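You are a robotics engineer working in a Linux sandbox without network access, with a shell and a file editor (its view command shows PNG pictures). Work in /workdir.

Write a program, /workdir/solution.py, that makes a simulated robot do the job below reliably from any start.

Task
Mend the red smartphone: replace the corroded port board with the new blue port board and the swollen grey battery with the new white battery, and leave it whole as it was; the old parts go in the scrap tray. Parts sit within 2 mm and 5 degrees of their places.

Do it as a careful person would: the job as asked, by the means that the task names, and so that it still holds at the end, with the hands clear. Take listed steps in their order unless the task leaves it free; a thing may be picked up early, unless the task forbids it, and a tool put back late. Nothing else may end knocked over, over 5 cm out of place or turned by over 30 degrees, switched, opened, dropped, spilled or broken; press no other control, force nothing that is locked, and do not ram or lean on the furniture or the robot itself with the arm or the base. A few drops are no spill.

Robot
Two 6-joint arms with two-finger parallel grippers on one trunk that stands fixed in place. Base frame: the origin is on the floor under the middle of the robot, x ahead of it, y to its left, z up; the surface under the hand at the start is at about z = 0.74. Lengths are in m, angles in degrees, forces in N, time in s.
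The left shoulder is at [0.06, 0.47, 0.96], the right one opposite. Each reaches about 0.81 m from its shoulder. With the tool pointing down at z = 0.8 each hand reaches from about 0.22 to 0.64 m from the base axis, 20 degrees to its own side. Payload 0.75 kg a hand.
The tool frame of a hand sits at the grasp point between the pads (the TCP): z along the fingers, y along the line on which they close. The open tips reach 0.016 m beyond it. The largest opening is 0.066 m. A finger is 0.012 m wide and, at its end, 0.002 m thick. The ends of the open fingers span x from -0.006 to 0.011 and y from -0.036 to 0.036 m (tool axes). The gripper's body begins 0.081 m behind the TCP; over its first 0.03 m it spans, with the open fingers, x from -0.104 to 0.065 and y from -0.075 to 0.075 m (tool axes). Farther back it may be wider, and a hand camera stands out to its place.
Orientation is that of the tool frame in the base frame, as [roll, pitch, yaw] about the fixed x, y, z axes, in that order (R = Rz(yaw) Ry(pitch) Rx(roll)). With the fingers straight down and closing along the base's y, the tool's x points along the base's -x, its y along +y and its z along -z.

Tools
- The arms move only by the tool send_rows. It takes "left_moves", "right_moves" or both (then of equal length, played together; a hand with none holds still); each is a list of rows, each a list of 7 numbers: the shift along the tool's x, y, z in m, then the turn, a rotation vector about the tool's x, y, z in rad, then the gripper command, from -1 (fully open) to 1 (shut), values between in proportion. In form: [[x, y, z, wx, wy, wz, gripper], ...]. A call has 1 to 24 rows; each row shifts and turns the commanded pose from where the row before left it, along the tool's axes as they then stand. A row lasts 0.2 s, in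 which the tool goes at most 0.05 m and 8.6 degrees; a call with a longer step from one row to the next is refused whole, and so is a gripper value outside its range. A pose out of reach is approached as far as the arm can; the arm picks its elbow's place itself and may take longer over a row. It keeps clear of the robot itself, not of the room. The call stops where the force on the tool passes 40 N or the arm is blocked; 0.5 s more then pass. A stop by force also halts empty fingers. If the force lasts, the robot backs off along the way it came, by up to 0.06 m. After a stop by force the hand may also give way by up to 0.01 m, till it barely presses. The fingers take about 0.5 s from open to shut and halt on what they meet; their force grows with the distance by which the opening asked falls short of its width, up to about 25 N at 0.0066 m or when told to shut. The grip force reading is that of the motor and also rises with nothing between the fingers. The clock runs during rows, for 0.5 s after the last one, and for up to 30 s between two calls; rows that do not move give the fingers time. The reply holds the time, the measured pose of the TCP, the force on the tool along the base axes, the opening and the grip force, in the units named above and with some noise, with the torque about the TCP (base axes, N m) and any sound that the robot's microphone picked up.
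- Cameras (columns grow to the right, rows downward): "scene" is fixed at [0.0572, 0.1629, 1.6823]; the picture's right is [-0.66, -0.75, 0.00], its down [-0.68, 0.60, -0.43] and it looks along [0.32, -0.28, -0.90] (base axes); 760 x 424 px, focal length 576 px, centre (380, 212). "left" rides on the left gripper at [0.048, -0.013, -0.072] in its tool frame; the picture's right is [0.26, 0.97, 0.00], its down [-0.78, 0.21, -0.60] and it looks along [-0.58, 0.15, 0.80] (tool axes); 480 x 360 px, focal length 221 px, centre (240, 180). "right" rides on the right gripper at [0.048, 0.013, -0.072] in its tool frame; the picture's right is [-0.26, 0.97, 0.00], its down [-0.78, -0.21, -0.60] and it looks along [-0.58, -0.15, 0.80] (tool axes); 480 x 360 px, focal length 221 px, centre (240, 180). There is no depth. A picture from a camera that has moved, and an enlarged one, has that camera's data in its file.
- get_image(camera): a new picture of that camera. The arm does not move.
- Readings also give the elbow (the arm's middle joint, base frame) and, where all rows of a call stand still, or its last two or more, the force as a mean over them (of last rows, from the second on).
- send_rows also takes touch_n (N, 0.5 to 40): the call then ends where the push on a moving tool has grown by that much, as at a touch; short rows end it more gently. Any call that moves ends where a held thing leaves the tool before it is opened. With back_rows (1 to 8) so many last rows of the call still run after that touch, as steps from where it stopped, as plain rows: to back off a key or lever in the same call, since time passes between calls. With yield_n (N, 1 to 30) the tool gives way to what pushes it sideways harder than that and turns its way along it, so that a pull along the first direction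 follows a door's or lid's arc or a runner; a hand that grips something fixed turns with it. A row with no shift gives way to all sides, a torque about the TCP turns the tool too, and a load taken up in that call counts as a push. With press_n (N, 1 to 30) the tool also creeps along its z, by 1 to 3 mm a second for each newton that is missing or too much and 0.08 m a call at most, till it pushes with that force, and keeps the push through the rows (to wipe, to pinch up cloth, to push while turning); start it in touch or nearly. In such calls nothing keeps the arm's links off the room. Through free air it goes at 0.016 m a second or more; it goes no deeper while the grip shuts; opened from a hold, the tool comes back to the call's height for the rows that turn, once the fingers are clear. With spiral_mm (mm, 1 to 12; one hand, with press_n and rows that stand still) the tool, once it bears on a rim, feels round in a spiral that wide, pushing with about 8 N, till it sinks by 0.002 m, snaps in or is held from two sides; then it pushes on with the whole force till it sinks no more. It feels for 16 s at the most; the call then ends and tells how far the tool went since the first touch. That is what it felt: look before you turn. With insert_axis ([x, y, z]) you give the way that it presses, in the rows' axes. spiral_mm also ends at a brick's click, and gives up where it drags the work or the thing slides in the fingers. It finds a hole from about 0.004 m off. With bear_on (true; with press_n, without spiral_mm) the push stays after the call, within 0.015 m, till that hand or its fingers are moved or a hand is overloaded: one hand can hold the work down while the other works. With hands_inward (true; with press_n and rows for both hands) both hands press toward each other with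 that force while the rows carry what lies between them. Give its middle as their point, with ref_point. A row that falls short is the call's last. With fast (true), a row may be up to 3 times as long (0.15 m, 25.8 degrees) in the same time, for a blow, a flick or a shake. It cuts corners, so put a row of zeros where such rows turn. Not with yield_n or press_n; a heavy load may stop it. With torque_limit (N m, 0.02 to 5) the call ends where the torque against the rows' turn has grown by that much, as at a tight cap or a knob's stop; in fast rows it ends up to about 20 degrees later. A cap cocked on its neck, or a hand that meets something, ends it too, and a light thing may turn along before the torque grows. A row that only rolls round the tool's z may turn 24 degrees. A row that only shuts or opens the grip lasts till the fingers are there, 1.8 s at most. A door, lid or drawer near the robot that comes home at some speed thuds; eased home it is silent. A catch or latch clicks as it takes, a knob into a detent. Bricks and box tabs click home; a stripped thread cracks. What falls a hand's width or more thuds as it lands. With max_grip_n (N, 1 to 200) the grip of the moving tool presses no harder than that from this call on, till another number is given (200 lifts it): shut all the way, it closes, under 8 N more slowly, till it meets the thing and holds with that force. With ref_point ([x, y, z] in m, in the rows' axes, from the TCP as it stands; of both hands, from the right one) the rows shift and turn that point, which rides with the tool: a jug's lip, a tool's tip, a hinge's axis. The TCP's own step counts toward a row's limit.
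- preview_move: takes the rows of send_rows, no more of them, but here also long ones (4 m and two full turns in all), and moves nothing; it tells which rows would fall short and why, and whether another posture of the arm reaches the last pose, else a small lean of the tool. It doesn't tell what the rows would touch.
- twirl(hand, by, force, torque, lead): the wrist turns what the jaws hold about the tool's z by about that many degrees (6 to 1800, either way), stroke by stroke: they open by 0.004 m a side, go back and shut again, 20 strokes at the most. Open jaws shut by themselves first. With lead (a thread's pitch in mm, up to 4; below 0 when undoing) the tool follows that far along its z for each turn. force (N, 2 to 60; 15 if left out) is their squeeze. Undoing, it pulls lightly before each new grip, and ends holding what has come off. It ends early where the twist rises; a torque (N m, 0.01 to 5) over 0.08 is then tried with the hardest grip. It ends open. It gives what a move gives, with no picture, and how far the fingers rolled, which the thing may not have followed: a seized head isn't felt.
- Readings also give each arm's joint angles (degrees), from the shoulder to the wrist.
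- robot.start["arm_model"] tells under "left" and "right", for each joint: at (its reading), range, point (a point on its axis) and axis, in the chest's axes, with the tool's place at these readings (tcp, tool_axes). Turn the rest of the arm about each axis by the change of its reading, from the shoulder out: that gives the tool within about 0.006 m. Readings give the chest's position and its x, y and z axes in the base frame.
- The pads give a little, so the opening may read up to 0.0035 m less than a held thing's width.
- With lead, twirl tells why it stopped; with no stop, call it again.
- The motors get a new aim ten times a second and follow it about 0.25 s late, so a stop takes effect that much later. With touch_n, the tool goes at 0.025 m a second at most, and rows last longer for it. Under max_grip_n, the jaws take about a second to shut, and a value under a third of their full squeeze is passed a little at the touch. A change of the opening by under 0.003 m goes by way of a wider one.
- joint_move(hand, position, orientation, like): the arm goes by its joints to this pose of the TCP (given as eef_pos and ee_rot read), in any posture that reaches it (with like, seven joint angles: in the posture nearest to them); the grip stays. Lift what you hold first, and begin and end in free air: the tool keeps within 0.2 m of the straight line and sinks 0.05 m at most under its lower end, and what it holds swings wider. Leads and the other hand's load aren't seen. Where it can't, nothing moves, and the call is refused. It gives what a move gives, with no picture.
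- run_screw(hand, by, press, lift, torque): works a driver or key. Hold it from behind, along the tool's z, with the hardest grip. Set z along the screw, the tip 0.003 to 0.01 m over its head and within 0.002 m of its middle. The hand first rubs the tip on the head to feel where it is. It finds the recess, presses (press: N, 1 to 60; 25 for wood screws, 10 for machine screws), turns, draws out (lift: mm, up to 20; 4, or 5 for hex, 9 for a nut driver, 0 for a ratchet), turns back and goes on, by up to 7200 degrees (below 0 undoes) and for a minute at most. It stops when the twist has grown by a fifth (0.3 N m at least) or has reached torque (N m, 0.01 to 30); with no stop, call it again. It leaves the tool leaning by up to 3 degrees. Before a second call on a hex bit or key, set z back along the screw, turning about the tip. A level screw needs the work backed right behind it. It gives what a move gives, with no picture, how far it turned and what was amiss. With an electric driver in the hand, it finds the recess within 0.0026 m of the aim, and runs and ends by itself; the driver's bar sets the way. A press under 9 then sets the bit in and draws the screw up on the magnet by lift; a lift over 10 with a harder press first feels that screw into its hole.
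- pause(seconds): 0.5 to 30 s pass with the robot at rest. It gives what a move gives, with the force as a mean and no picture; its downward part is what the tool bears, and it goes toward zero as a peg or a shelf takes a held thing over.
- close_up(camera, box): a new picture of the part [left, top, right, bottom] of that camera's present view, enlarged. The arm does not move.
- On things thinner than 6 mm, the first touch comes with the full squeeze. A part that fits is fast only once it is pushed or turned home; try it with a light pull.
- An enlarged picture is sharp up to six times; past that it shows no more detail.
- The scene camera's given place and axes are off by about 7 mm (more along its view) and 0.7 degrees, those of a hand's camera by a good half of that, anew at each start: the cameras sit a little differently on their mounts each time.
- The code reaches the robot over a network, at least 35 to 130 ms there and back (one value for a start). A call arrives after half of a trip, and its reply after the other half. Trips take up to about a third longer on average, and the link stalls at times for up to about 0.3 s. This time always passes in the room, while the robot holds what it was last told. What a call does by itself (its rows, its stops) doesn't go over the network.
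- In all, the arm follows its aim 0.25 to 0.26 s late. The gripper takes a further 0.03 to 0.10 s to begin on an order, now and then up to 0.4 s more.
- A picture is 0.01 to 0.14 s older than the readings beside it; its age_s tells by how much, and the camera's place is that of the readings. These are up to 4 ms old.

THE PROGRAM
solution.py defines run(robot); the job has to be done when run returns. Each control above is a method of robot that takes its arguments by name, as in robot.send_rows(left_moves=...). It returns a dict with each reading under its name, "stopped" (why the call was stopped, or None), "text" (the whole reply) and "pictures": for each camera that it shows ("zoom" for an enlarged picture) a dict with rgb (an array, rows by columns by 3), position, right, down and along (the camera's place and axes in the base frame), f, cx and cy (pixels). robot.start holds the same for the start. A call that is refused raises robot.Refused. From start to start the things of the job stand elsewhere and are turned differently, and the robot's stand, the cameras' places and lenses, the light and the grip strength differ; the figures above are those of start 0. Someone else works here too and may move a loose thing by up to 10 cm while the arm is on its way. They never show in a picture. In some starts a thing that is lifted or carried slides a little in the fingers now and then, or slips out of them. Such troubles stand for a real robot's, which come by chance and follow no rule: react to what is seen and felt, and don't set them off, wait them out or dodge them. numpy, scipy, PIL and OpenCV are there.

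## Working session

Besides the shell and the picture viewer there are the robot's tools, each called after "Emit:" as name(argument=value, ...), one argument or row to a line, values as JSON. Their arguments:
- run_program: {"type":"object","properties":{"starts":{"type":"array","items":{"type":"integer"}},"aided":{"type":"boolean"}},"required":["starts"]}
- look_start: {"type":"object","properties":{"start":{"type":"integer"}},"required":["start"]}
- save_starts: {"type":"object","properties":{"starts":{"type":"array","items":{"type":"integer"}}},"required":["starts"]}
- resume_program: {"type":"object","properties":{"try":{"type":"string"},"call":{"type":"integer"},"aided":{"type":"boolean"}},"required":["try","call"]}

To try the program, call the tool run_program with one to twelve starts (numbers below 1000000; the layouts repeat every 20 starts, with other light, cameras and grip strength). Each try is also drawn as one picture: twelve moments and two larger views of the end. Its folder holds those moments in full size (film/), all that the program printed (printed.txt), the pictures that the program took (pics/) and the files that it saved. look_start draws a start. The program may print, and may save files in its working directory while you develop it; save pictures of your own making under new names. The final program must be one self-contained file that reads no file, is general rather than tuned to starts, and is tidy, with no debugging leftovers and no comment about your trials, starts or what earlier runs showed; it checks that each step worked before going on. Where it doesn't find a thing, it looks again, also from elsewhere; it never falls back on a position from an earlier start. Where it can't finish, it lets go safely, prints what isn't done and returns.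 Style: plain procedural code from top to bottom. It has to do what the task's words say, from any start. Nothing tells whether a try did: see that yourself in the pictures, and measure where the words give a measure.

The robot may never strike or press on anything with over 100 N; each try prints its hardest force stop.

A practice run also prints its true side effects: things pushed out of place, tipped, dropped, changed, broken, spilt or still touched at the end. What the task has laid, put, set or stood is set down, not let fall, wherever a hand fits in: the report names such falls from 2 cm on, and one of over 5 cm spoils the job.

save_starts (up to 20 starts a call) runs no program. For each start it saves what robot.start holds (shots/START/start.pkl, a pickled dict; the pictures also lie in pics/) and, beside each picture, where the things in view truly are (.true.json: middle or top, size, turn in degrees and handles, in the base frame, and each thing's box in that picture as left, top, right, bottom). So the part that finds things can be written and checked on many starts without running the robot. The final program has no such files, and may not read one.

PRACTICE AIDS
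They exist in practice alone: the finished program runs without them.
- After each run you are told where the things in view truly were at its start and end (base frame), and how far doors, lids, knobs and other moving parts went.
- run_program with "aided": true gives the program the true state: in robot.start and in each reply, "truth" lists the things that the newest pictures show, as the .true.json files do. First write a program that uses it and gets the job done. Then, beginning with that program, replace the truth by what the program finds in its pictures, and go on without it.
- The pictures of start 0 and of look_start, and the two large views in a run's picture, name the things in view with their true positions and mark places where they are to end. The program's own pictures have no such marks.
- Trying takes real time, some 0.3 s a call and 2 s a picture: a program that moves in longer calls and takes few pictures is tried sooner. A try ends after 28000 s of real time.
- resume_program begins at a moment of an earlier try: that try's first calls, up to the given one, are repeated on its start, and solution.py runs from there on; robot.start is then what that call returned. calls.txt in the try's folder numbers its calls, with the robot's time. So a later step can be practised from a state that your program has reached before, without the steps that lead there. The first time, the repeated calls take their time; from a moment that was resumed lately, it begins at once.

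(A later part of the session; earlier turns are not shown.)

```bash
cd /workdir; cat src/e_things.py
```

```text
# ---------------------------------------------------------------- the things of the job

def make_thing(name, size, rim, tint, marks, place, corner=2.0, solids=None,
               seat=None, aside=None, depth=0.0, snaps=False, share=0.5):
    """A thing's frame lies in the middle of its underside.

    `rim` is the profile of its sides as (inset, height) and `marks` are edges on it.
    A part has a `seat` in the phone and a spot `aside` on the mat; `depth` is how far
    over its underside the fingers end, and `snaps` whether it latches in its seat.
    It counts as seen when more than this `share` of its edges is found."""
    half_x, half_y, height = size
    return SimpleNamespace(
        name=name, half_x=half_x, half_y=half_y, height=height, rim=rim, tint=tint, corner=corner,
        marks=np.vstack(marks + [np.zeros((0, 12))]), place=flat(*place), depth=depth,
        seat=seat and flat(*seat), aside=aside and flat(*aside), snaps=snaps, latched=snaps,
        solids=solids or [((-half_x, -half_y, 0), size)], share=share, face=None, failed=[])


def make_board(name, place, aside, tint, dark):
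    marks = [rectangle(-4.7, 0, 2.8, 3.2, 4.3, REDDER if tint[1] > 0 else WARMER, 0.6, 1.5),
             rectangle(5.0, 6.0, 2.3, 1.35, 4.45, dark, 0.6, 1.5),
             rectangle(3.55, -5.0, 2.3, 2.0, 2.0, dark, 0.6, 1.5)]
    for s in (-1, 1):
        marks += [circle(0, 17 * s, 1.6, 3.2, (0.9, 0, -0.4)),
                  rectangle(0, 22.95 * s, 2.8, 5.45, 2.5, (0.9, 0, -0.2), 0.6, 1.5)]
    return make_thing(name, (8, 26, 2.8), [(0.2, 0.8), (0.2, 1.6)], tint, marks, place,
                      seat=BOARD_SEAT, aside=aside, depth=-0.6)


def make_battery(name, place, aside):
    marks = [rectangle(-2.15, 0, 5, 27.7, 24.4, LIGHTER, 2)]
    marks += [rectangle(28.1, y, 5, 1.5, 1.4, WARMER, 0.4, 1.0, "NLR") for y in (4.6, 8.3, 12)]
    return make_thing(name, (30.5, 25, 5), [], DARKER, marks, place, seat=BATTERY_SEAT, aside=aside, depth=-0.3)


def make_things():
    """Everything at the place where the mat's outlines and the phone's build let one expect it."""
    frame = [rectangle(-69.5, 0, 22.9, 7.5, 19.8, LIGHTER, 1.5, 2, "LR"),
             rectangle(-4.5, 0, 24.55, 31.4, 22, LIGHTER, 1.5, 2.5, "FLR"),
             rectangle(-47, 0, 24.55, 8.8, 22, LIGHTER, 1.5, 2, "FLR"),
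             rectangle(47.1, -10.7, 31.3, 8.6, 13.5, LIGHTER, 2, 2.5),
             rectangle(33.7, 14.3, 31.35, 5.4, 9.0, LIGHTER, 2, 2.5)]
    body = [((-87, -44, 0), (87, 44, 8)), ((-76, -19, 0), (76, 19, 21)), ((-61, -30, 19), (61, 30, 22.5)),
            ((27, -27, 22), (59, 27, 31)), ((-59.5, -27, 22), (-56.3, 27, 31)),
            ((-38.1, -22, 22), (-36.1, 22, 27.4)), ((-56, -22, 22), (27, 22, 23.6))]
    walls = [((-55, y - 2, 0), (55, y + 2, 17)) for y in (-63, 63)] + [((x - 2, -65, 0), (x + 2, 65, 17)) for x in (-53, 53)]
    return SimpleNamespace(
        phone=make_thing("phone", (88, 45, 9.6), [(0.1, 6), (0, 9.15), (1.0, 9.95)], (0.4, -0.3, -0.5), frame,
                         (0, 0), corner=6, solids=body),
        tray=make_thing("scrap tray", (55, 65, 17.6), [(0, 0), (0, 17)], WARMER, [], (35, 215),
                        corner=12, solids=[((-55, -65, 0), (55, 65, 2.5))] + walls),
        cover=make_thing("back cover", (61.8, 29.85, 9.8), [(0.5, 0), (0, 8.4), (0.95, 9.6)], REDDER,
                         [circle(49.8, 15, 9.9, 4.75, (-0.2, 0.6, 0.6), 24)], COVER_SEAT,
                         corner=8, seat=COVER_SEAT, aside=COVER_SPOT, depth=1.5, snaps=True),
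        speaker=make_thing("speaker bar", (8, 26, 3.1), [], DARKER,
                           [rectangle(0, 0, 3.1, 5.88, 11.52, LIGHTER, 1.5, 0.7)], SPEAKER_SEAT,
                           seat=SPEAKER_SEAT, aside=SPEAKER_REST, depth=0.2, snaps=True, share=0.75),
        old_board=make_board("corroded port board", BOARD_SEAT, RELAY_SPOT, (-0.5, 1, -0.5), (0, -1, 0)),
        new_board=make_board("new port board", BOARD_REST, BOARD_REST, (0, -1, 0.5), (0, -0.2, -0.8)),
        old_battery=make_battery("swollen battery", BATTERY_SEAT, RELAY_SPOT),
        new_battery=make_battery("new battery", BATTERY_REST, BATTERY_REST))


def edges_of(thing, eye):
    """A thing's marks, and its outline as it is seen from `eye`, a point in its frame."""
    edges = [thing.marks]
    for side, half, toward in (("F", thing.half_x, eye[0]), ("N", thing.half_x, -eye[0]),
                               ("L", thing.half_y, eye[1]), ("R", thing.half_y, -eye[1])):
        if thing.rim:
            inset, z = max(thing.rim, key=lambda p: (half - p[0] - toward) / (eye[2] - p[1]))
            edges.append(rectangle(0, 0, z, thing.half_x - inset, thing.half_y - inset, thing.tint,
                                   thing.corner, 2.5, side))
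    return np.vstack(edges)


def corners_of(thing, z=0.0):
    return apply(thing.place, [(x * thing.half_x, y * thing.half_y, z) for x in (-1, 1) for y in (-1, 1)])


def top_of(thing):
    return corners_of(thing, thing.height)[:, 2].max()


def place_of(arm, thing):
    return tip_of(arm) @ arm.grip if thing is arm.held else thing.place


def occluders(arm, but=None):
    """The solids that may hide an edge, in the camera's frame."""
    to_camera = inv(camera_at(arm, arm.q))
    return finger_solids(arm) + [box(to_camera @ place_of(arm, thing), low, high)
                                 for thing in vars(arm.things).values() for low, high in thing.solids
                                 if thing is not but or thing is arm.things.phone]


def plan_view(view, matrix, xs, ys, z):
    """A grid of points on one level of a frame, in the camera's frame, and their colours."""
    points = apply(matrix, np.stack(np.meshgrid(xs, ys, [z], indexing="ij"), -1)[:, :, 0])
    pixels = np.clip(project(view, points), -9, 999).astype(np.float32)
    return points, cv2.remap(view.rgb, pixels, None, cv2.INTER_LINEAR, borderMode=cv2.BORDER_REPLICATE)


def tones_of(rgb):
    """Log brightness and the three colours' shares."""
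    light = rgb.mean(-1, keepdims=True) + 10
    return np.concatenate([np.log(light), (rgb + 10) / light - 1], -1)


def face_of(view, thing, matrix, solids):
    """The tones of a part's top in cells of 1 mm; NaN where it is not in plain view."""
    xs, ys = (np.arange(1.5 - int(half), int(half) - 1) for half in (thing.half_x, thing.half_y))
    points, colours = plan_view(view, matrix, xs, ys, thing.height)
    points = points.reshape(-1, 3)
    face = tones_of(cv2.GaussianBlur(colours, (0, 0), 0.8))
    face[(hidden(points, solids) | ~in_view(view, points)).reshape(face.shape[:2])] = np.nan
    return face


def likeness(first, second):
    """How alike two faces are in colour and fine pattern; 1 at best."""
    shown = ~np.isnan(first + second)[..., 0]
    if shown.mean() < 0.4:
        return 0.0
    patterns = []
    for face in (first, second):
        around = (cv2.GaussianBlur(np.where(shown, face[..., 0], 0), (0, 0), 5)[shown]
                  / cv2.GaussianBlur(shown.astype(np.float32), (0, 0), 5)[shown])
        pattern = np.c_[np.tanh(10 * (face[shown][:, 0] - around)), 1.5 * face[shown][:, 1:]].ravel()
        patterns.append(pattern / (np.linalg.norm(pattern) + 1e-9))
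    return float(patterns[0] @ patterns[1])


def matching_place(arm, thing, around):
    """The place near `around`, level or tilted, at which the newest picture best shows a part's face.

    Poses are rows of the top's middle, its tilt vector and its turn. Many are drawn
    at random, and the best one of each neighbourhood is then improved step by step."""
    random = np.random.default_rng(0)
    to_camera = inv(camera_at(arm, arm.q))
    frame = to_camera @ level(around, 0)
    picture = tones_of(cv2.GaussianBlur(arm.lens.rgb, (0, 0), 1.2))
    cells = random.permutation(np.argwhere(~np.isnan(thing.face[..., 0])))[:120]
    wanted = thing.face[tuple(cells.T)]
    rim = rectangle(0, 0, 0, thing.half_x, thing.half_y, LINE, 2, np.hypot(thing.half_x, thing.half_y) / 7)
    points = np.vstack([np.c_[cells + 0.5 - np.array(thing.face.shape[:2]) / 2, np.zeros(len(cells))],
                        rim[:, :3] + 2.5 * rim[:, 6:9], rim[:, :3] - 2.5 * rim[:, 6:9]])

    def rotations(poses):
        return (Rotation.from_rotvec(poses[:, 3:] * (1, 1, 0)).as_matrix()
                @ Rotation.from_rotvec(poses[:, 3:] * (0, 0, 1)).as_matrix())

    def match(poses):
        axes, middles = frame[:3, :3] @ rotations(poses), apply(frame, poses[:, :3])
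        pixels = project(arm.lens, points @ axes.transpose(0, 2, 1) + middles[:, None]).astype(np.float32)
        seen, inner, outer = np.split(cv2.remap(picture, pixels, None, cv2.INTER_LINEAR),
                                      [len(cells), len(cells) + len(rim)], 1)
        shade, known = (tones[..., 0] - tones[..., 0].mean(-1, keepdims=True) for tones in (seen, wanted))
        score = (0.7 * shade @ known / (np.linalg.norm(shade, axis=1) + 0.3) / np.linalg.norm(known)
                 + np.minimum(np.abs(inner - outer).mean(2) / 0.3, 1).mean(1)
                 - 2.5 * np.abs(seen - wanted)[..., 1:].mean((1, 2)) - 0.2 * np.abs((seen - wanted)[..., 0].mean(1)))
        facing = -(axes[:, :, 2] * middles).sum(1) / np.linalg.norm(middles, axis=1)
        return np.where((facing > 0.3) & (np.abs(poses[:, 2] - 22) < 22) & (np.hypot(*poses.T[3:5]) < 1.2), score, -9)

    poses = random.normal(size=(150000, 6)) * (45, 45, 0, 0.45, 0.45, 0.45)
    poses[:, 2] = random.uniform(2, 40, len(poses))
    poses[::2, 3:5] *= 0.2
    poses = poses[np.argsort(-np.concatenate([match(part) for part in np.split(poses, 15)]))]
    poses = poses[np.sort(np.unique(np.round(poses[:, :2] / 10), axis=0, return_index=True)[1])[:120]]
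    for scale in np.geomspace(1, 0.12, 16):
        steps = random.normal(size=(len(poses), 80, 7)) * (2, 2, 2, 0.12, 0.12, 0.07, 0.04) * scale
        steps[..., :3] += steps[..., 6:] * (poses[:, None, :3] - inv(frame)[:3, 3])
        steps[:, 0] = 0
        trials = poses[:, None] + steps[..., :6]
        poses = trials[np.arange(len(poses)), match(trials.reshape(-1, 6)).reshape(len(poses), -1).argmax(1)]
    poses = poses[np.argsort(-match(poses))[:40]]
    places = [level(around, 0) @ pose(middle, rotation) @ flat(0, 0, -thing.height)
              for middle, rotation in zip(poses[:, :3], rotations(poses))]
    return max(places, key=lambda place: likeness(
        face_of(arm.lens, thing, to_camera @ place, finger_solids(arm)), thing.face))


def likely_poses(view, thing, guess, radius, turns, count):
    """Slide and turn a thing's edges in its own plane; the poses that match the picture best."""
    edges = edges_of(thing, inv(guess)[:3, 3])
    size = np.hypot(thing.half_x, thing.half_y)
    cell = float(np.clip(size / 40, 0.7, 1.5))
    inner, rim = int(radius / cell), int(size / cell) + 12
    steps = np.arange(-inner - rim, inner + rim + 1) * cell
    plan = cv2.GaussianBlur(plan_view(view, guess, steps, steps, thing.height)[1], (0, 0), 1.1)
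    slopes = np.concatenate(np.gradient(plan, axis=(0, 1)), 2) / (plan.max(2, keepdims=True) + 15)
    eye = inv(guess)[:3, 3]
    edges[:, :2] = eye[:2] + (edges[:, :2] - eye[:2]) * (eye[2] - thing.height) / (eye[2] - edges[:, 2:3])
    edges = edges[::len(edges) // 100 + 1]
    stride = np.degrees(2 * cell / size)
    yaws = np.arange(-int(turns / stride), int(turns / stride) + 1) * stride
    scores = np.zeros((len(yaws), 2 * inner + 1, 2 * inner + 1), np.float32)
    for score, yaw in zip(scores, yaws):
        for sample in placed(flat(0, 0, 0, yaw), edges):
            row, column = np.clip(np.round(sample[:2] / cell).astype(int), -rim, rim) + rim
            window = slopes[row:row + len(score), column:column + len(score)]
            score += np.clip(window @ np.outer(sample[6:8], sample[9:]).ravel().astype(np.float32), -0.03, 0.06)
    poses = []
    for _ in range(count):
        index, row, column = np.unravel_index(scores.argmax(), scores.shape)
        poses.append(guess @ flat((row - inner) * cell, (column - inner) * cell, 0, yaws[index]))
        scores[max(0, index - 4):index + 5, max(0, row - 4):row + 5, max(0, column - 4):column + 5] = -np.inf
    return poses


def measure(arm, thing, expected, spread, radius=6, turns=8, count=2, least=25):
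    """Fit a thing near its expected pose in the newest picture; the fit with its `place`, or None.

    A part that is not plainly where it was must also have the face that it had."""
    camera = camera_at(arm, arm.q)
    solids = occluders(arm, thing)
    twins = [place_of(arm, other) for other in vars(arm.things).values()
             if other is not thing and other.height == thing.height]
    tries = []
    for guess in likely_poses(arm.lens, thing, inv(camera) @ expected, radius, turns, count):
        if all(np.linalg.norm(gap(camera @ guess, twin)[:3]) > 12 for twin in twins):
            edges = edges_of(thing, inv(guess)[:3, 3])
            tries.append((fit([arm.lens], edges, guess, spread, [2.5, 1.5, 1.0], solids), guess, edges))
    if not tries:
        return None
    found, guess, edges = max(tries, key=lambda entry: entry[0].good)
    points = apply(found.pose, edges[:, :3])
    points = points[in_view(arm.lens, points) & ~hidden(points, solids)]
    if found.share > 0.25 and len(points) and (np.ptp(project(arm.lens, points), axis=0) < (330, 240)).all():
        found = fit([zoom(arm, points)], edges, guess, spread, [1.5, 1.0, 0.6, 0.5], solids, start=found.pose)
    found.place = camera @ found.pose
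    arm.seen = found
    if found.share < thing.share or found.good < least:
        return None
    if thing.seat is not None and thing is not arm.held:
        found.face = face_of(arm.lens, thing, found.pose, solids)
        unmoved = found.share > 0.8 and found.good > 60 and np.linalg.norm(gap(found.place, thing.place)[:3]) < 2.5
        if thing.face is not None and not unmoved and likeness(found.face, thing.face) < 0.5:
            return None
    return found
```

```bash
cd /workdir; cat src/f_moves.py
```

```text
# ---------------------------------------------------------------- getting about

def within_reach(arm, tip):
    """The pose itself, or the nearest one toward the shoulder that the arm gets to."""
    toward = apply(inv(arm.mat), arm.points[1])[:2] - tip[:2, 3]
    toward *= 5 / np.linalg.norm(toward)
    for _ in range(80):
        if reaches(arm, tip) and keeps_over_mat(tip):
            break
        tip = shifted(tip, *toward)
    return tip


def keeps_over_mat(tip):
    """Whether the gripper's body stays above the things and short of the leaflet beyond the mat."""
    corners = apply(tip, [(x, y, -97) for x in (-106, 63) for y in (-75, 75)])
    return (corners[:, 0] < 145 + 0.35 * corners[:, 2]).all() and corners[:, 2].min() > 28


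def travel(arm, goal, height=TRAVEL_HEIGHT):
    """Go to a pose by way of a height at which the fingers and their load clear everything."""
    here = tip_of(arm)
    way = gap(goal, here)
    if np.linalg.norm(way[:2]) > 6 or np.linalg.norm(way[3:]) > 0.25:
        if here[2, 3] < height - 3:
            move(arm, at_height(here, height), 10)
        if goal[2, 3] < height:
            move(arm, at_height(goal, height))
            locate(arm)
    move(arm, goal, 30 if goal[2, 3] >= height else 10)


def park(arm):
    if arm.mat is not None and tip_of(arm)[2, 3] < 100:
        move(arm, within_reach(arm, at_height(tip_of(arm), 110)))
    anchor(arm, downward(270, arm.sign * 320, 1000))
    arm.parked = True


def find_mat(arm):
    """Find where the mat lies: roughly by the red cover in its middle, then by its lines."""
    cover = arm.things.cover
    arm.parked = False
    for x, y in ((330, -50), (300, 30), (400, -120), (300, -150), (400, 20), (250, -50)):
        arm.mat = flat(x + 70, y, MAT_LEVEL)
        move(arm, within_reach(arm, downward(-70, 0, 170)))
        take_picture(arm)
        seen = measure(arm, cover, cover.place, spread_of(10, 5), 130, 40, 6)
        if seen:
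            arm.mat = arm.mat @ level(seen.place, 0)
            move(arm, within_reach(arm, downward(-70, 0, 170)))
            if locate(arm):
                return
    require(False, "the phone was not found")


def calibrate(arm):
    """Learn the arm's errors from several views of the mat, then where its fingers are."""
    seen = 0
    for x, y, z, lean, yaw in ((-70, 30, 170, 0, 0), (-90, 120, 130, 10, -15), (-30, 150, 110, 0, 15),
                               (-110, 60, 150, 15, 0), (-60, 180, 160, 0, -25), (-50, 80, 120, 5, 20)):
        if seen < 3:
            move(arm, within_reach(arm, downward(x, y * arm.sign, z, lean, yaw * arm.sign)))
            seen += locate(arm)
    require(seen >= 2, "the mat's lines were not recognised")
    for x, y, z in ((-70, 190, 70), (-90, 250, 60), (-80, 100, 90)):
        move(arm, within_reach(arm, downward(x, y * arm.sign, z)))
        locate(arm)
        if calibrate_fingers(arm):
            arm.ready = True
            return
    require(False, "the fingers were not recognised")


def take_over(arm):
    """Make this the working arm, with the other one out of its way."""
    if not arm.other.parked:
        park(arm.other)
    arm.parked = False
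    if not arm.ready:
        calibrate(arm)


# ---------------------------------------------------------------- finding things

def seat_miss(things, thing, place):
    """How far a part is from its seat: across and in height (mm), and in angle (degrees)."""
    miss = untwist(inv(things.phone.place @ thing.seat) @ place)
    return np.hypot(*miss[:2]), miss[2], np.degrees(np.linalg.norm(miss[3:]))


def lies_in(things, holder, thing):
    """Whether a part lies in the phone, at or near its seat, or in the tray."""
    if thing.seat is None:
        return False
    if holder is things.phone:
        across, height, angle = seat_miss(things, thing, thing.place)
        return across < 6 and abs(height) < 9 and angle < 20
    return holder is things.tray and (np.abs(apply(inv(holder.place), corners_of(thing))) < (54, 64, 15)).all()


def note_place(things, thing, place):
    """Note where a thing is; what lies in it goes with it."""
    for part in vars(things).values():
        if lies_in(things, thing, part):
            part.place = place @ inv(thing.place) @ part.place
    thing.place = place


def follow_phone(arm):
    """Locate the hand, and follow the phone, whose holder stands loose on the mat."""
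    locate(arm)
    phone = arm.things.phone
    spread = spread_of((1, 1, 0.5), (0.2, 0.2, 0.5))
    seen = measure(arm, phone, level(phone.place, 0), spread, 0, 0, 1, least=12)
    if not seen or seen.share < 0.8:
        seen = measure(arm, phone, level(phone.place, 0), spread, 12, 8, 3) or seen
    if seen:
        note_place(arm.things, phone, seen.place)
    return bool(seen)


def see(arm, thing, doubt=1.0):
    """Look at a thing that should be where it was. Tells whether it is."""
    things = arm.things
    if thing is things.phone:
        return follow_phone(arm)
    if lies_in(things, things.phone, thing):
        follow_phone(arm)
    else:
        locate(arm)
    seen = measure(arm, thing, thing.place, spread_of((3, 3, 1.5 * doubt), (2 * doubt, 2 * doubt, 5)))
    if seen:
        note_place(things, thing, seen.place)
        if thing.seat is not None and thing.face is None:
            thing.face = seen.face
    return bool(seen)


def search(arm, thing, around):
    """Look for a thing all over the newest picture: by its face if that is known, and by its edges."""
    spread = spread_of((4, 4, 7), (8, 8, 6))
    seen = thing.face is not None and measure(arm, thing, matching_place(arm, thing, around), spread, 0, 0, 1)
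    return seen or measure(arm, thing, level(around, 3), spread, 130, 90, 8)


def go_look(arm, x, y, z):
    """Go to a place to look from. With a load the hand keeps low, and keeps the load level."""
    view = pose((x, y, TRAVEL_HEIGHT), inv(arm.grip)[:3, :3]) if arm.held else downward(x, y, z, arm.lean)
    travel(arm, within_reach(arm, view))


def visit(arm, thing, doubt=1.0):
    """Go over to a thing and look at it. Tells whether it is where it was."""
    x, y = thing.place[:2, 3]
    go_look(arm, x - max(0, thing.half_x - 40), y, max(top_of(thing) + 17, 45))
    return see(arm, thing, doubt)


def find(arm, thing):
    """Bring a thing's place up to date. If it has moved, search for it from all around."""
    things = arm.things
    if visit(arm, thing):
        return
    if lies_in(things, things.phone, thing) and not follow_phone(arm):
        find(arm, things.phone)
        if visit(arm, thing):
            return
    print(f"the {thing.name} is not where it was; searching")
    lost_at = thing.place
    for x, y, z in ((-30, 0, 90), (-70, 50, 90), (-70, -50, 90), (20, 70, 90), (20, -70, 90), (-120, 0, 110),
                    (50, 0, 70), (-20, 130, 70), (-20, -130, 70)):
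        go_look(arm, lost_at[0, 3] + x, lost_at[1, 3] + y, z)
        locate(arm)
        seen = search(arm, thing, shifted(lost_at, x + 30, y))
        if seen:
            note_place(things, thing, seen.place)
            if -8 < corners_of(thing)[:, 2].min() < FRAME_TOP + 6 and visit(arm, thing, 4):
                return
            note_place(things, thing, lost_at)
    require(False, f"the {thing.name} was not found")


def holding(arm):
    return -4 < arm.width - arm.span < 1.5


def see_in_hand(arm):
    """Measure in the newest picture how the held part sits between the fingers."""
    thing = arm.held
    require(holding(arm), f"the {thing.name} slipped out of the fingers")
    tip = tip_of(arm)
    seen = measure(arm, thing, tip @ arm.grip, spread_of((3, 1, 2), (1.5, 5, 1.5)))
    if seen:
        arm.grip = inv(tip) @ seen.place
    return bool(seen)


# ---------------------------------------------------------------- room for parts and fingers

def obstacles(things, but):
    """The mat, its rests and all things but one, as solids in the mat frame."""
    solids = [box(pose(), (-999, -999, -99), (999, 999, 0))]
    solids += [box(flat(x, y), (-a, -b, 0), (a, b, REST_TOP - 0.5)) for x, y, a, b in RESTS]
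    return solids + [box(thing.place, low, high) for thing in vars(things).values() if thing is not but
                     for low, high in thing.solids]


def touches(points, solids):
    return any((points @ planes[:, :3].T < planes[:, 3]).all(1).any() for planes in solids)


def has_room(things, thing, place):
    """Whether a part at this place lies on the mat, with room for the fingers all around."""
    a, b = thing.half_x + 8, thing.half_y + 8
    points = apply(place, [(x, y, 2) for x in np.linspace(-a, a, int(a / 3)) for y in np.linspace(-b, b, int(b / 3))])
    return (np.abs(points[:, :2]) < (130, 315)).all() and not touches(points, obstacles(things, thing))


def free_spots(things, thing):
    """Places where a part can be laid, the nearest to its own spot first."""
    spots = [flat(x, y) for x in range(-100, 61, 10) for y in range(-260, 261, 10)]
    spots.sort(key=lambda spot: np.linalg.norm(spot[:2, 3] - thing.aside[:2, 3]))
    return (spot for spot in [thing.aside] + spots if has_room(things, thing, spot))


def resting(thing):
    """A part's place, without the little tilt that is only noise."""
    return level(thing.place) if tilt_of(thing.place) < 4 else thing.place


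def hold_of(depth, lean, yaw=0, offset=0):
    """A pose of the fingertips in a part's frame."""
    return flat(0, 0, 0, yaw) @ downward(offset, 0, depth + FINGER_HALF * np.sin(np.radians(lean)), lean)


def holds_for(things, thing):
    """The ways to take a part as it lies: the plain ones by the middle of its sides first."""
    solids = obstacles(things, thing)
    tilted = tilt_of(resting(thing)) > 1
    ways = [(0, 0, 2 * thing.half_y)] + [(yaw, 0, 2 * thing.half_x) for yaw in (90, -90)]
    ways += [(yaw, share * (half - 4), span) for share in (0.5, -0.5, 1, -1) for yaw, half, span in (
        (0, thing.half_x, 2 * thing.half_y), (90, thing.half_y, 2 * thing.half_x), (-90, thing.half_y, 2 * thing.half_x))]
    for play in (11, 5):
        for yaw, offset, span in ways:
            opening = min(span + play, FULL_OPENING)
            fingers = [(x * (FINGER_HALF + FINGER_TAPER * z), s * y, 0.4 - z)
                       for x in (-1, 0, 1) for s in (-1, 1) for z in (0, 3, 6, 10, 15, 21, 28)
                       for y in np.linspace(span / 2 + 1.5, opening / 2 + FINGER_END + FINGER_SLOPE * z, 4)]
            plain = not (yaw or offset or tilted)
            depths = np.arange(thing.depth - (0 if plain else 1.2), thing.height - 1.3, 0.4)
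            for lean in range(0, 26, 4) if span < opening - 3 else ():
                for depth in depths:
                    hold = hold_of(depth, lean, yaw, offset)
                    if not touches(apply(resting(thing) @ hold, fingers), solids):
                        yield SimpleNamespace(pose=hold, span=span, opening=opening, lean=lean, depth=depth,
                                              way=(yaw, offset), plain=plain)
                        break


def gets_to(arm, hold, *places):
    """Whether the arm can take this hold of a part at all these places, within the wrist's range."""
    tips = [place @ hold for place in places]
    return all(reaches(arm, tip) and keeps_over_mat(tip) and -120 < yaw_of(tip) * arm.sign < 102 for tip in tips)


# ---------------------------------------------------------------- picking and placing

def pick_up(arm, thing, hold):
    """Take a part by its sides, lift it out and see how it sits in the hand."""
    def over(z):
        return resting(thing) @ flat(0, 0, z) @ hold.pose

    thing.failed.append(hold.way)
    set_opening(arm, hold.opening)
    planned = thing.place
    travel(arm, over(thing.height + 4), TRAVEL_HEIGHT if hold.plain else max(TRAVEL_HEIGHT, top_of(thing) + 15))
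    require(see(arm, thing) and np.linalg.norm(gap(thing.place, planned)[:3]) < 4,
            f"the {thing.name} is no longer where it was")
    settle(arm, over(thing.height + 3), 0.8, 1.5, 0.8)
    move(arm, over(0), 3, learn=False)
    settle(arm, over(0), 1.5, 0.5, 1.5, tries=8)
    tip = tip_of(arm)
    miss = untwist(inv(over(0)) @ tip)
    require(np.linalg.norm(miss[:2]) < 3 and (-0.3 * thing.height if hold.plain else -3) < miss[2] < 1.2,
            f"the fingers did not get down beside the {thing.name}")
    arm.held, arm.span, arm.grip = thing, hold.span, inv(tip @ flat(0, -miss[1])) @ resting(thing)
    set_opening(arm, hold.span - 10)
    require(holding(arm), f"the fingers did not close on the {thing.name}")

    start = tip_of(arm)
    move(arm, shifted(start, z=8), 3, learn=False)
    aim = arm.aim
    for force in range(3, 20, 3):
        if tip_of(arm)[2, 3] < start[2, 3] + 4.5:
            bear(arm, aim, force)
    if tip_of(arm)[2, 3] < start[2, 3] + 4.5:
        move(arm, start, 3, learn=False)
        let_go(arm)
        require(False, f"the {thing.name} does not come out")
    move(arm, shifted(start, z=16), 8)
    thing.failed.clear()
    if tilt_of(thing.place) > 8:
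        move(arm, level(thing.place, max(thing.place[2, 3] + 16, TRAVEL_HEIGHT)) @ inv(arm.grip), 8)
    locate(arm)
    see_in_hand(arm)


def let_go(arm):
    """Open the fingers and draw them up clear of the part."""
    thing, here = arm.held, tip_of(arm)
    thing.place = here @ arm.grip
    arm.held = None
    set_opening(arm, arm.span + 9)
    move(arm, shifted(here, z=thing.height + 14), 5, learn=False)


def set_down(arm, target):
    """Lay the held part down at a level place."""
    travel(arm, shifted(target, z=7) @ inv(arm.grip))
    locate(arm)
    see_in_hand(arm)
    goal = target @ inv(arm.grip)
    settle(arm, shifted(goal, z=4), 1.2, 2.0, 1.5)
    for sink in (1, 2, 3):
        move(arm, shifted(goal, z=-sink), 3, learn=False)
        if gap(tip_of(arm), goal)[2] < 1.2:
            break
    require(holding(arm), f"the {arm.held.name} slipped out of the fingers")
    let_go(arm)


def watch(arm):
    """Measure the phone and the held part in one picture; how far the part is from its seat."""
    follow_phone(arm)
    require(see_in_hand(arm), f"the {arm.held.name} is not seen in the hand")
    return seat_miss(arm.things, arm.held, place_of(arm, arm.held))


def is_home(thing, across, height, angle):
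    return across < 1.4 and abs(height) < 1.1 and angle < 5 and thing.latched == thing.snaps


def push_home(arm):
    """Push the held part into its seat, harder only while it is seen to be on its way in."""
    aim = arm.aim
    for force in (3, 5, 8, 12):
        across, height, _ = watch(arm)
        if across > 1.8 or (force > 3 and (across > 1.2 or height > 1.6)):
            return False
        bear(arm, aim, -force)
        if arm.held.latched == arm.held.snaps and is_home(arm.held, *watch(arm)):
            return True
    return False


def put_in(arm, hold):
    """Bring the held part over its seat, feed it in and push it home."""
    thing, phone = arm.held, arm.things.phone
    drop = FRAME_TOP + 1.2 - thing.seat[2, 3]
    thing.latched = False

    def goal(x, y, z):
        return phone.place @ flat(x, y, z) @ thing.seat @ inv(arm.grip)

    travel(arm, goal(0, 0, drop + 7))
    if not follow_phone(arm):
        find(arm, phone)
        travel(arm, goal(0, 0, drop + 7))
    for x, y in ((0, 0), (0, 0), (0, 0), (0.7, 0), (-0.7, 0), (0, 0.7), (0, -0.7)):
        move(arm, goal(x, y, drop + 2), 4, learn=False)
        watch(arm)
        require(tilt_of(hold.pose @ arm.grip) < 10, f"the {thing.name} has turned in the fingers")
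        settle(arm, goal(x, y, drop), 0.4, 0.7, 0.5, tries=20)
        move(arm, goal(x, y, -1.5), 2, learn=False)
        if push_home(arm):
            let_go(arm)
            return
    require(False, f"the {thing.name} does not go into its seat")


def recover(arm):
    """After trouble: note a part that is lost, rise, and lay down one that is still held."""
    thing = arm.held
    if thing and not holding(arm):
        place = place_of(arm, thing)
        if np.linalg.norm(gap(place, thing.place)[:3]) > 10:
            thing.place = place
        arm.held = None
        set_opening(arm, max(arm.width, arm.span) + 6)
    here = tip_of(arm)
    if here[2, 3] < TRAVEL_HEIGHT:
        move(arm, at_height(here, TRAVEL_HEIGHT), 5, learn=False)
    anchor(arm, forward(arm, arm.aim)[0])
    if arm.held:
        spots = (spot for spot in free_spots(arm.things, thing) if gets_to(arm, inv(arm.grip), spot))
        set_down(arm, next(spots, thing.place))
```

```bash
cd /workdir; cat src/g_job.py; cat dev/devlib.py; cat solution.py; cat dev/drop.txt
```

```text
# ---------------------------------------------------------------- the job

def target_of(things, thing, where):
    if where == "in the phone":
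        return things.phone.place @ thing.seat
    if where == "in the tray":
        return level(things.tray.place, TRAY_FLOOR) @ flat(14 if thing is things.old_battery else -31, 0)
    return next(free_spots(things, thing))


def is_there(things, thing, where):
    if where == "in the phone":
        return is_home(thing, *seat_miss(things, thing, thing.place))
    if where == "in the tray":
        return lies_in(things, things.tray, thing)
    return thing.place[2, 3] < REST_TOP + 3 and tilt_of(thing.place) < 5 and has_room(things, thing, thing.place)


def effort(thing, arm, hold):
    """How awkward a hold is: a slanted hand, little play, a grip off the middle, failures, a change of arms."""
    return (180 - tilt_of(resting(thing) @ hold.pose) - (hold.opening - hold.span) + 0.7 * abs(hold.way[1])
            + 3 * hold.depth + 15 * thing.failed.count(hold.way) + 5 * arm.parked)


def plan(arms, thing, target):
    """The arm and the hold for moving a part, and a spot on the way if it needs a second hold."""
    things = arms[0].things
    options = [(arm, hold) for hold in holds_for(things, thing) for arm in arms
               if gets_to(arm, hold.pose, resting(thing))]
    options.sort(key=lambda option: effort(thing, *option))
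    for arm, hold in options:
        if hold.plain and thing.failed.count(hold.way) < 3 and gets_to(arm, hold.pose, target):
            return arm, hold, None
    for spot in free_spots(things, thing):
        if any(gets_to(arm, hold_of(0, 20), shifted(spot, y=-6 * arm.sign), target) for arm in arms):
            for arm, hold in options:
                if gets_to(arm, hold.pose, spot):
                    return arm, hold, spot
    require(False, f"no hand gets to the {thing.name}")


def transfer(arms, thing, where, troubled):
    """Move a part once, and tell whether it is then seen to be where it belongs.

    After trouble the working arm first looks where the part is."""
    things = arms[0].things
    arm = next(arm for arm in arms if not arm.parked)
    if not troubled:
        arm, hold, _ = plan(arms, thing, target_of(things, thing, where))
        arm.lean = hold.lean
    arm.latch = thing if thing.snaps else things.speaker
    take_over(arm)
    find(arm, thing)
    if is_there(things, thing, where):
        return True
    chosen, hold, spot = plan(arms, thing, target_of(things, thing, where))
    if chosen is not arm:
        return False
    pick_up(arm, thing, hold)
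    sunk = -(hold.pose @ arm.grip)[2, 3]
    if spot is not None:
        set_down(arm, spot)
    elif where != "in the phone":
        if where == "in the tray":
            find(arm, things.tray)
        set_down(arm, target_of(things, thing, where))
    elif sunk > 0.3 * thing.height + 0.4 and has_room(things, thing, thing.place):
        print(f"the {thing.name} hangs low in the fingers; taking it anew")
        set_down(arm, resting(thing))
    else:
        put_in(arm, hold)
    if not see(arm, thing):
        find(arm, thing)
    return is_there(things, thing, where)


def calm(arms):
    """Bring the working arm back to an empty hand in free air."""
    for arm in arms:
        for _ in range(3):
            try:
                if not arm.parked:
                    recover(arm)
                break
            except (RuntimeError, arm.robot.Refused) as trouble:
                print(f"the {arm.side} hand is not free yet: {trouble}")


def bring(arms, thing, where):
    """Move a part until it is where it belongs, mending what goes wrong on the way."""
    troubled = False
    for _ in range(16):
        try:
            if transfer(arms, thing, where, troubled):
                return True
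            troubled = False
        except (RuntimeError, arms[0].robot.Refused) as trouble:
            print(f"trouble with the {thing.name}: {trouble}")
            troubled = True
            calm(arms)
            if any(arm.held for arm in arms):
                break
    return False


def run(robot):
    things = make_things()
    left, right = arms = [make_arm(robot, side, things) for side in ("left", "right")]
    left.other, right.other = right, left
    steps = [(things.cover, "aside"), (things.old_battery, "in the tray"),
             (things.speaker, "aside"), (things.old_board, "in the tray"),
             (things.new_board, "in the phone"), (things.speaker, "in the phone"),
             (things.new_battery, "in the phone"), (things.cover, "in the phone")]
    try:
        for arm in arms:
            park(arm)
        find_mat(right)
        take_over(right)
        left.mat = right.mat @ inv(twist(right.errors[6:12]))
        while steps and bring(arms, *steps[0]):
            thing, _ = steps.pop(0)
            if thing is things.new_battery and not things.speaker.latched:
                steps.insert(0, (things.speaker, "in the phone"))
        for arm in arms:
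            if not arm.parked and not arm.held:
                park(arm)
    except (RuntimeError, robot.Refused) as trouble:
        print(f"stopping: {trouble}")
    for thing, where in steps:
        print(f"not done: the {thing.name} is not {where}")
    if not steps:
        print("the phone is mended and the old parts are in the scrap tray")
import glob,pickle,time
for _f in sorted(glob.glob('/workdir/src/*.py')): exec(compile(open(_f).read(),_f,'exec'),globals())
np.set_printoptions(precision=2,suppress=True,linewidth=170)
import builtins
DEBUG=[None]
def print(*a):
    if DEBUG[0] is None: return builtins.print(*a)
    builtins.print(*a,file=DEBUG[0],flush=True)
    if not str(a[0]).startswith((' ','=')): builtins.print(*a)
def strip(arm):
    return SimpleNamespace(**{k:v for k,v in vars(arm).items() if k not in('robot',)})
def draw(view,edges,T,col=(255,0,255),scale=1,im=None):
    if im is None:
        im=np.clip(view.rgb,0,255).astype('u1')
        if scale!=1: im=cv2.resize(im,None,fx=scale,fy=scale,interpolation=cv2.INTER_CUBIC)
    X=apply(T,edges[:,:3])
    for u in (project(view,X[X[:,2]>10])+.5)*scale-.5: cv2.circle(im,tuple(np.clip(np.round(u),-9999,9999).astype(int).tolist()),0 if scale==1 else 1,col,-1)
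    return im
def show_pose(T): return np.r_[T[:3,3],Rotation.from_matrix(T[:3,:3]).as_euler('xyz',degrees=True)]
LAG=[]
_glide=glide
def glide(arm,path,learn=True,*a,**k):
    q0=arm.q.copy();r=_glide(arm,path,learn,*a,**k)
    LAG.append(dict(side=arm.side,q0=q0,path=np.array(path),q=arm.q.copy(),aim=arm.aim.copy(),learn=learn,held=arm.held is not None))
    return r
class Spy:
    def __init__(s,robot): s._r=robot;s.start=robot.start;s.Refused=robot.Refused;s.truth={};s.n=0;s.pics=0;s.note(robot.start)
    def note(s,r):
        for t in r.get('truth') or []:
            if 'centre' in t: s.truth[t['name']]=t
    def __getattr__(s,n):
        f=getattr(s._r,n)
        def g(**k):
            r=f(**k);s.note(r);s.n+=1;s.pics+=n in('get_image','close_up')
            e=[l for l in r['text'].split('\n') if 'heard' in l or 'stopped' in l]
            if e: print(f'  !c{s.n}',e)
            return r
        return g
    def where(s,name):
        t=[v for k,v in s.truth.items() if name in k][0];c=np.array(s.truth['clamped phone']['centre'])*1000;c[2]=748
        return (np.array(t['centre'])*1000-c).round().tolist(),t['yaw']+90,t['tilt']
def extra(t): return [l for l in t.split('\n') if l.strip() and 'mean' not in l and not l.startswith(('left','right','clock','chest','truth'))]

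LOG=[];SPY=[None]
_measure=measure;_zoom=zoom;_locate=locate;_take=take_reading
def pack(v): return SimpleNamespace(jpg=cv2.imencode('.png',np.clip(v.rgb,0,255).astype('u1'))[1],f=v.f,centre=v.centre)
def unpack(v): return SimpleNamespace(rgb=cv2.imdecode(v.jpg,1).astype('f4'),f=v.f,centre=v.centre)
def freeze(arm):
    import copy
    d={k:v for k,v in vars(arm).items() if k not in('robot','other','lens','found','seen','things','held','latch')}
    d['places']={k:t.place.copy() for k,t in vars(arm.things).items()}
    d['faces']={k:t.face for k,t in vars(arm.things).items()}
    d['held']=[k for k,t in vars(arm.things).items() if t is arm.held]
    return d
def key_of(arm,thing): return [k for k,t in vars(arm.things).items() if t is thing][0]
ZOOMS=[];PACKED={}
def packed(v):
    if not hasattr(v,'p'): v.p=pack(v)
    return v.p
def zoom(arm,*a,**k):
    v=_zoom(arm,*a,**k);ZOOMS.append(v);return v
def measure(arm,thing,expected,spread,*a,**k):
    ZOOMS.clear();st=freeze(arm);arm.seen=SimpleNamespace(pose=np.eye(4),good=0,share=0);r=_measure(arm,thing,expected,spread,*a,**k)
    if SPY[0]:
        T=camera_at(arm,arm.q)
        LOG.append(dict(kind='measure',n=SPY[0].n,state=st,thing=key_of(arm,thing),expected=expected,spread=spread,args=a,lens=packed(arm.lens),zooms=[packed(z) for z in ZOOMS],T=T,pose=T@arm.seen.pose,good=arm.seen.good,share=arm.seen.share,ok=r is not None))
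        print(f'   m{len(LOG)-1} c{SPY[0].n}',thing.name,'HELD' if thing is arm.held else '',r is not None,arm.seen.good,round(arm.seen.share,2),show_pose(T@arm.seen.pose),'like %.2f'%likeness(arm.seen.face,thing.face) if hasattr(arm.seen,'face') and thing.face is not None else '')
    return r
def locate(arm):
    st=freeze(arm);t0=tip_of(arm);r=_locate(arm)
    if SPY[0]:
        LOG.append(dict(kind='locate',n=SPY[0].n,state=st,lens=packed(arm.lens),T=camera_at(arm,arm.q),good=arm.found.good,share=arm.found.share,ok=r))
        j=gap(tip_of(arm),t0)[:3]
        if not r or np.abs(j).max()>1: print(f'   l{len(LOG)-1} c{SPY[0].n}',arm.side,r,arm.found.good,round(arm.found.share,2),'jump',j,'tip',tip_of(arm)[:3,3])
    return r
def take_reading(arm,reply):
    _take(arm,reply)
    if SPY[0] and getattr(arm,'ready',0): TRACE.append((SPY[0].n,arm.side,show_pose(tip_of(arm)),arm.width,np.array(reply[arm.side+'_ft_force'])))
TRACE=[]
_transfer=transfer;_watch=watch;_bear=bear;_pick=pick_up
def transfer(arms,thing,where,troubled):
    print(f'== c{SPY[0].n}',thing.name,where);r=_transfer(arms,thing,where,troubled)
    print(f'=> c{SPY[0].n}',r,gap(thing.place,target_of(arms[0].things,thing,where))*[1,1,1,57,57,57]);return r
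def watch(arm):
    r=_watch(arm);m=untwist(inv(arm.things.phone.place@arm.held.seat)@place_of(arm,arm.held))*[1,1,1,57,57,57]
    print(f'  w c{SPY[0].n}',m);return r
def bear(arm,aim,force):
    _bear(arm,aim,force);print(f'  bear c{SPY[0].n}',force)
def pick_up(arm,thing,hold):
    print(f'  hold c{SPY[0].n}',arm.side,'lean',hold.lean,'open',hold.opening,'way',hold.way,hold.plain,hold.pose[:3,3])
    _pick(arm,thing,hold);print(f'  picked c{SPY[0].n}',inv(arm.grip)[:3,3],round(arm.width,1))
import os
DROP=float(open('/workdir/dev/drop.txt').read());_move=move;DROPPED=set();RNG=np.random.default_rng()
def move(arm,tip,*a,**k):
    if DROP and arm.held and np.linalg.norm(gap(tip,tip_of(arm))[:2])>60 and (arm.held.name,arm.held.place[2,3]>20) not in DROPPED:
        DROPPED.add((arm.held.name,arm.held.place[2,3]>20))
        if RNG.random()<DROP:
            _move(arm,between(tip_of(arm),tip,RNG.random()),*a,**k);print('TEST DROP',arm.held.name,tip_of(arm)[:3,3].round().tolist())
            set_opening(arm,arm.span+4);set_opening(arm,arm.span-10);require(False,'test drop')
    _move(arm,tip,*a,**k)
_run=run
def dev_run(robot):
    SPY[0]=Spy(robot);DEBUG[0]=open('debug.txt','w')
    try: _run(SPY[0])
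    finally:
        pickle.dump(LOG,open('log.pkl','wb'));pickle.dump(LAG,open('lag.pkl','wb'));pickle.dump(TRACE,open('trace.pkl','wb'))
import sys; sys.path.insert(0,'/workdir/dev')
from devlib import dev_run as run
0.5
```

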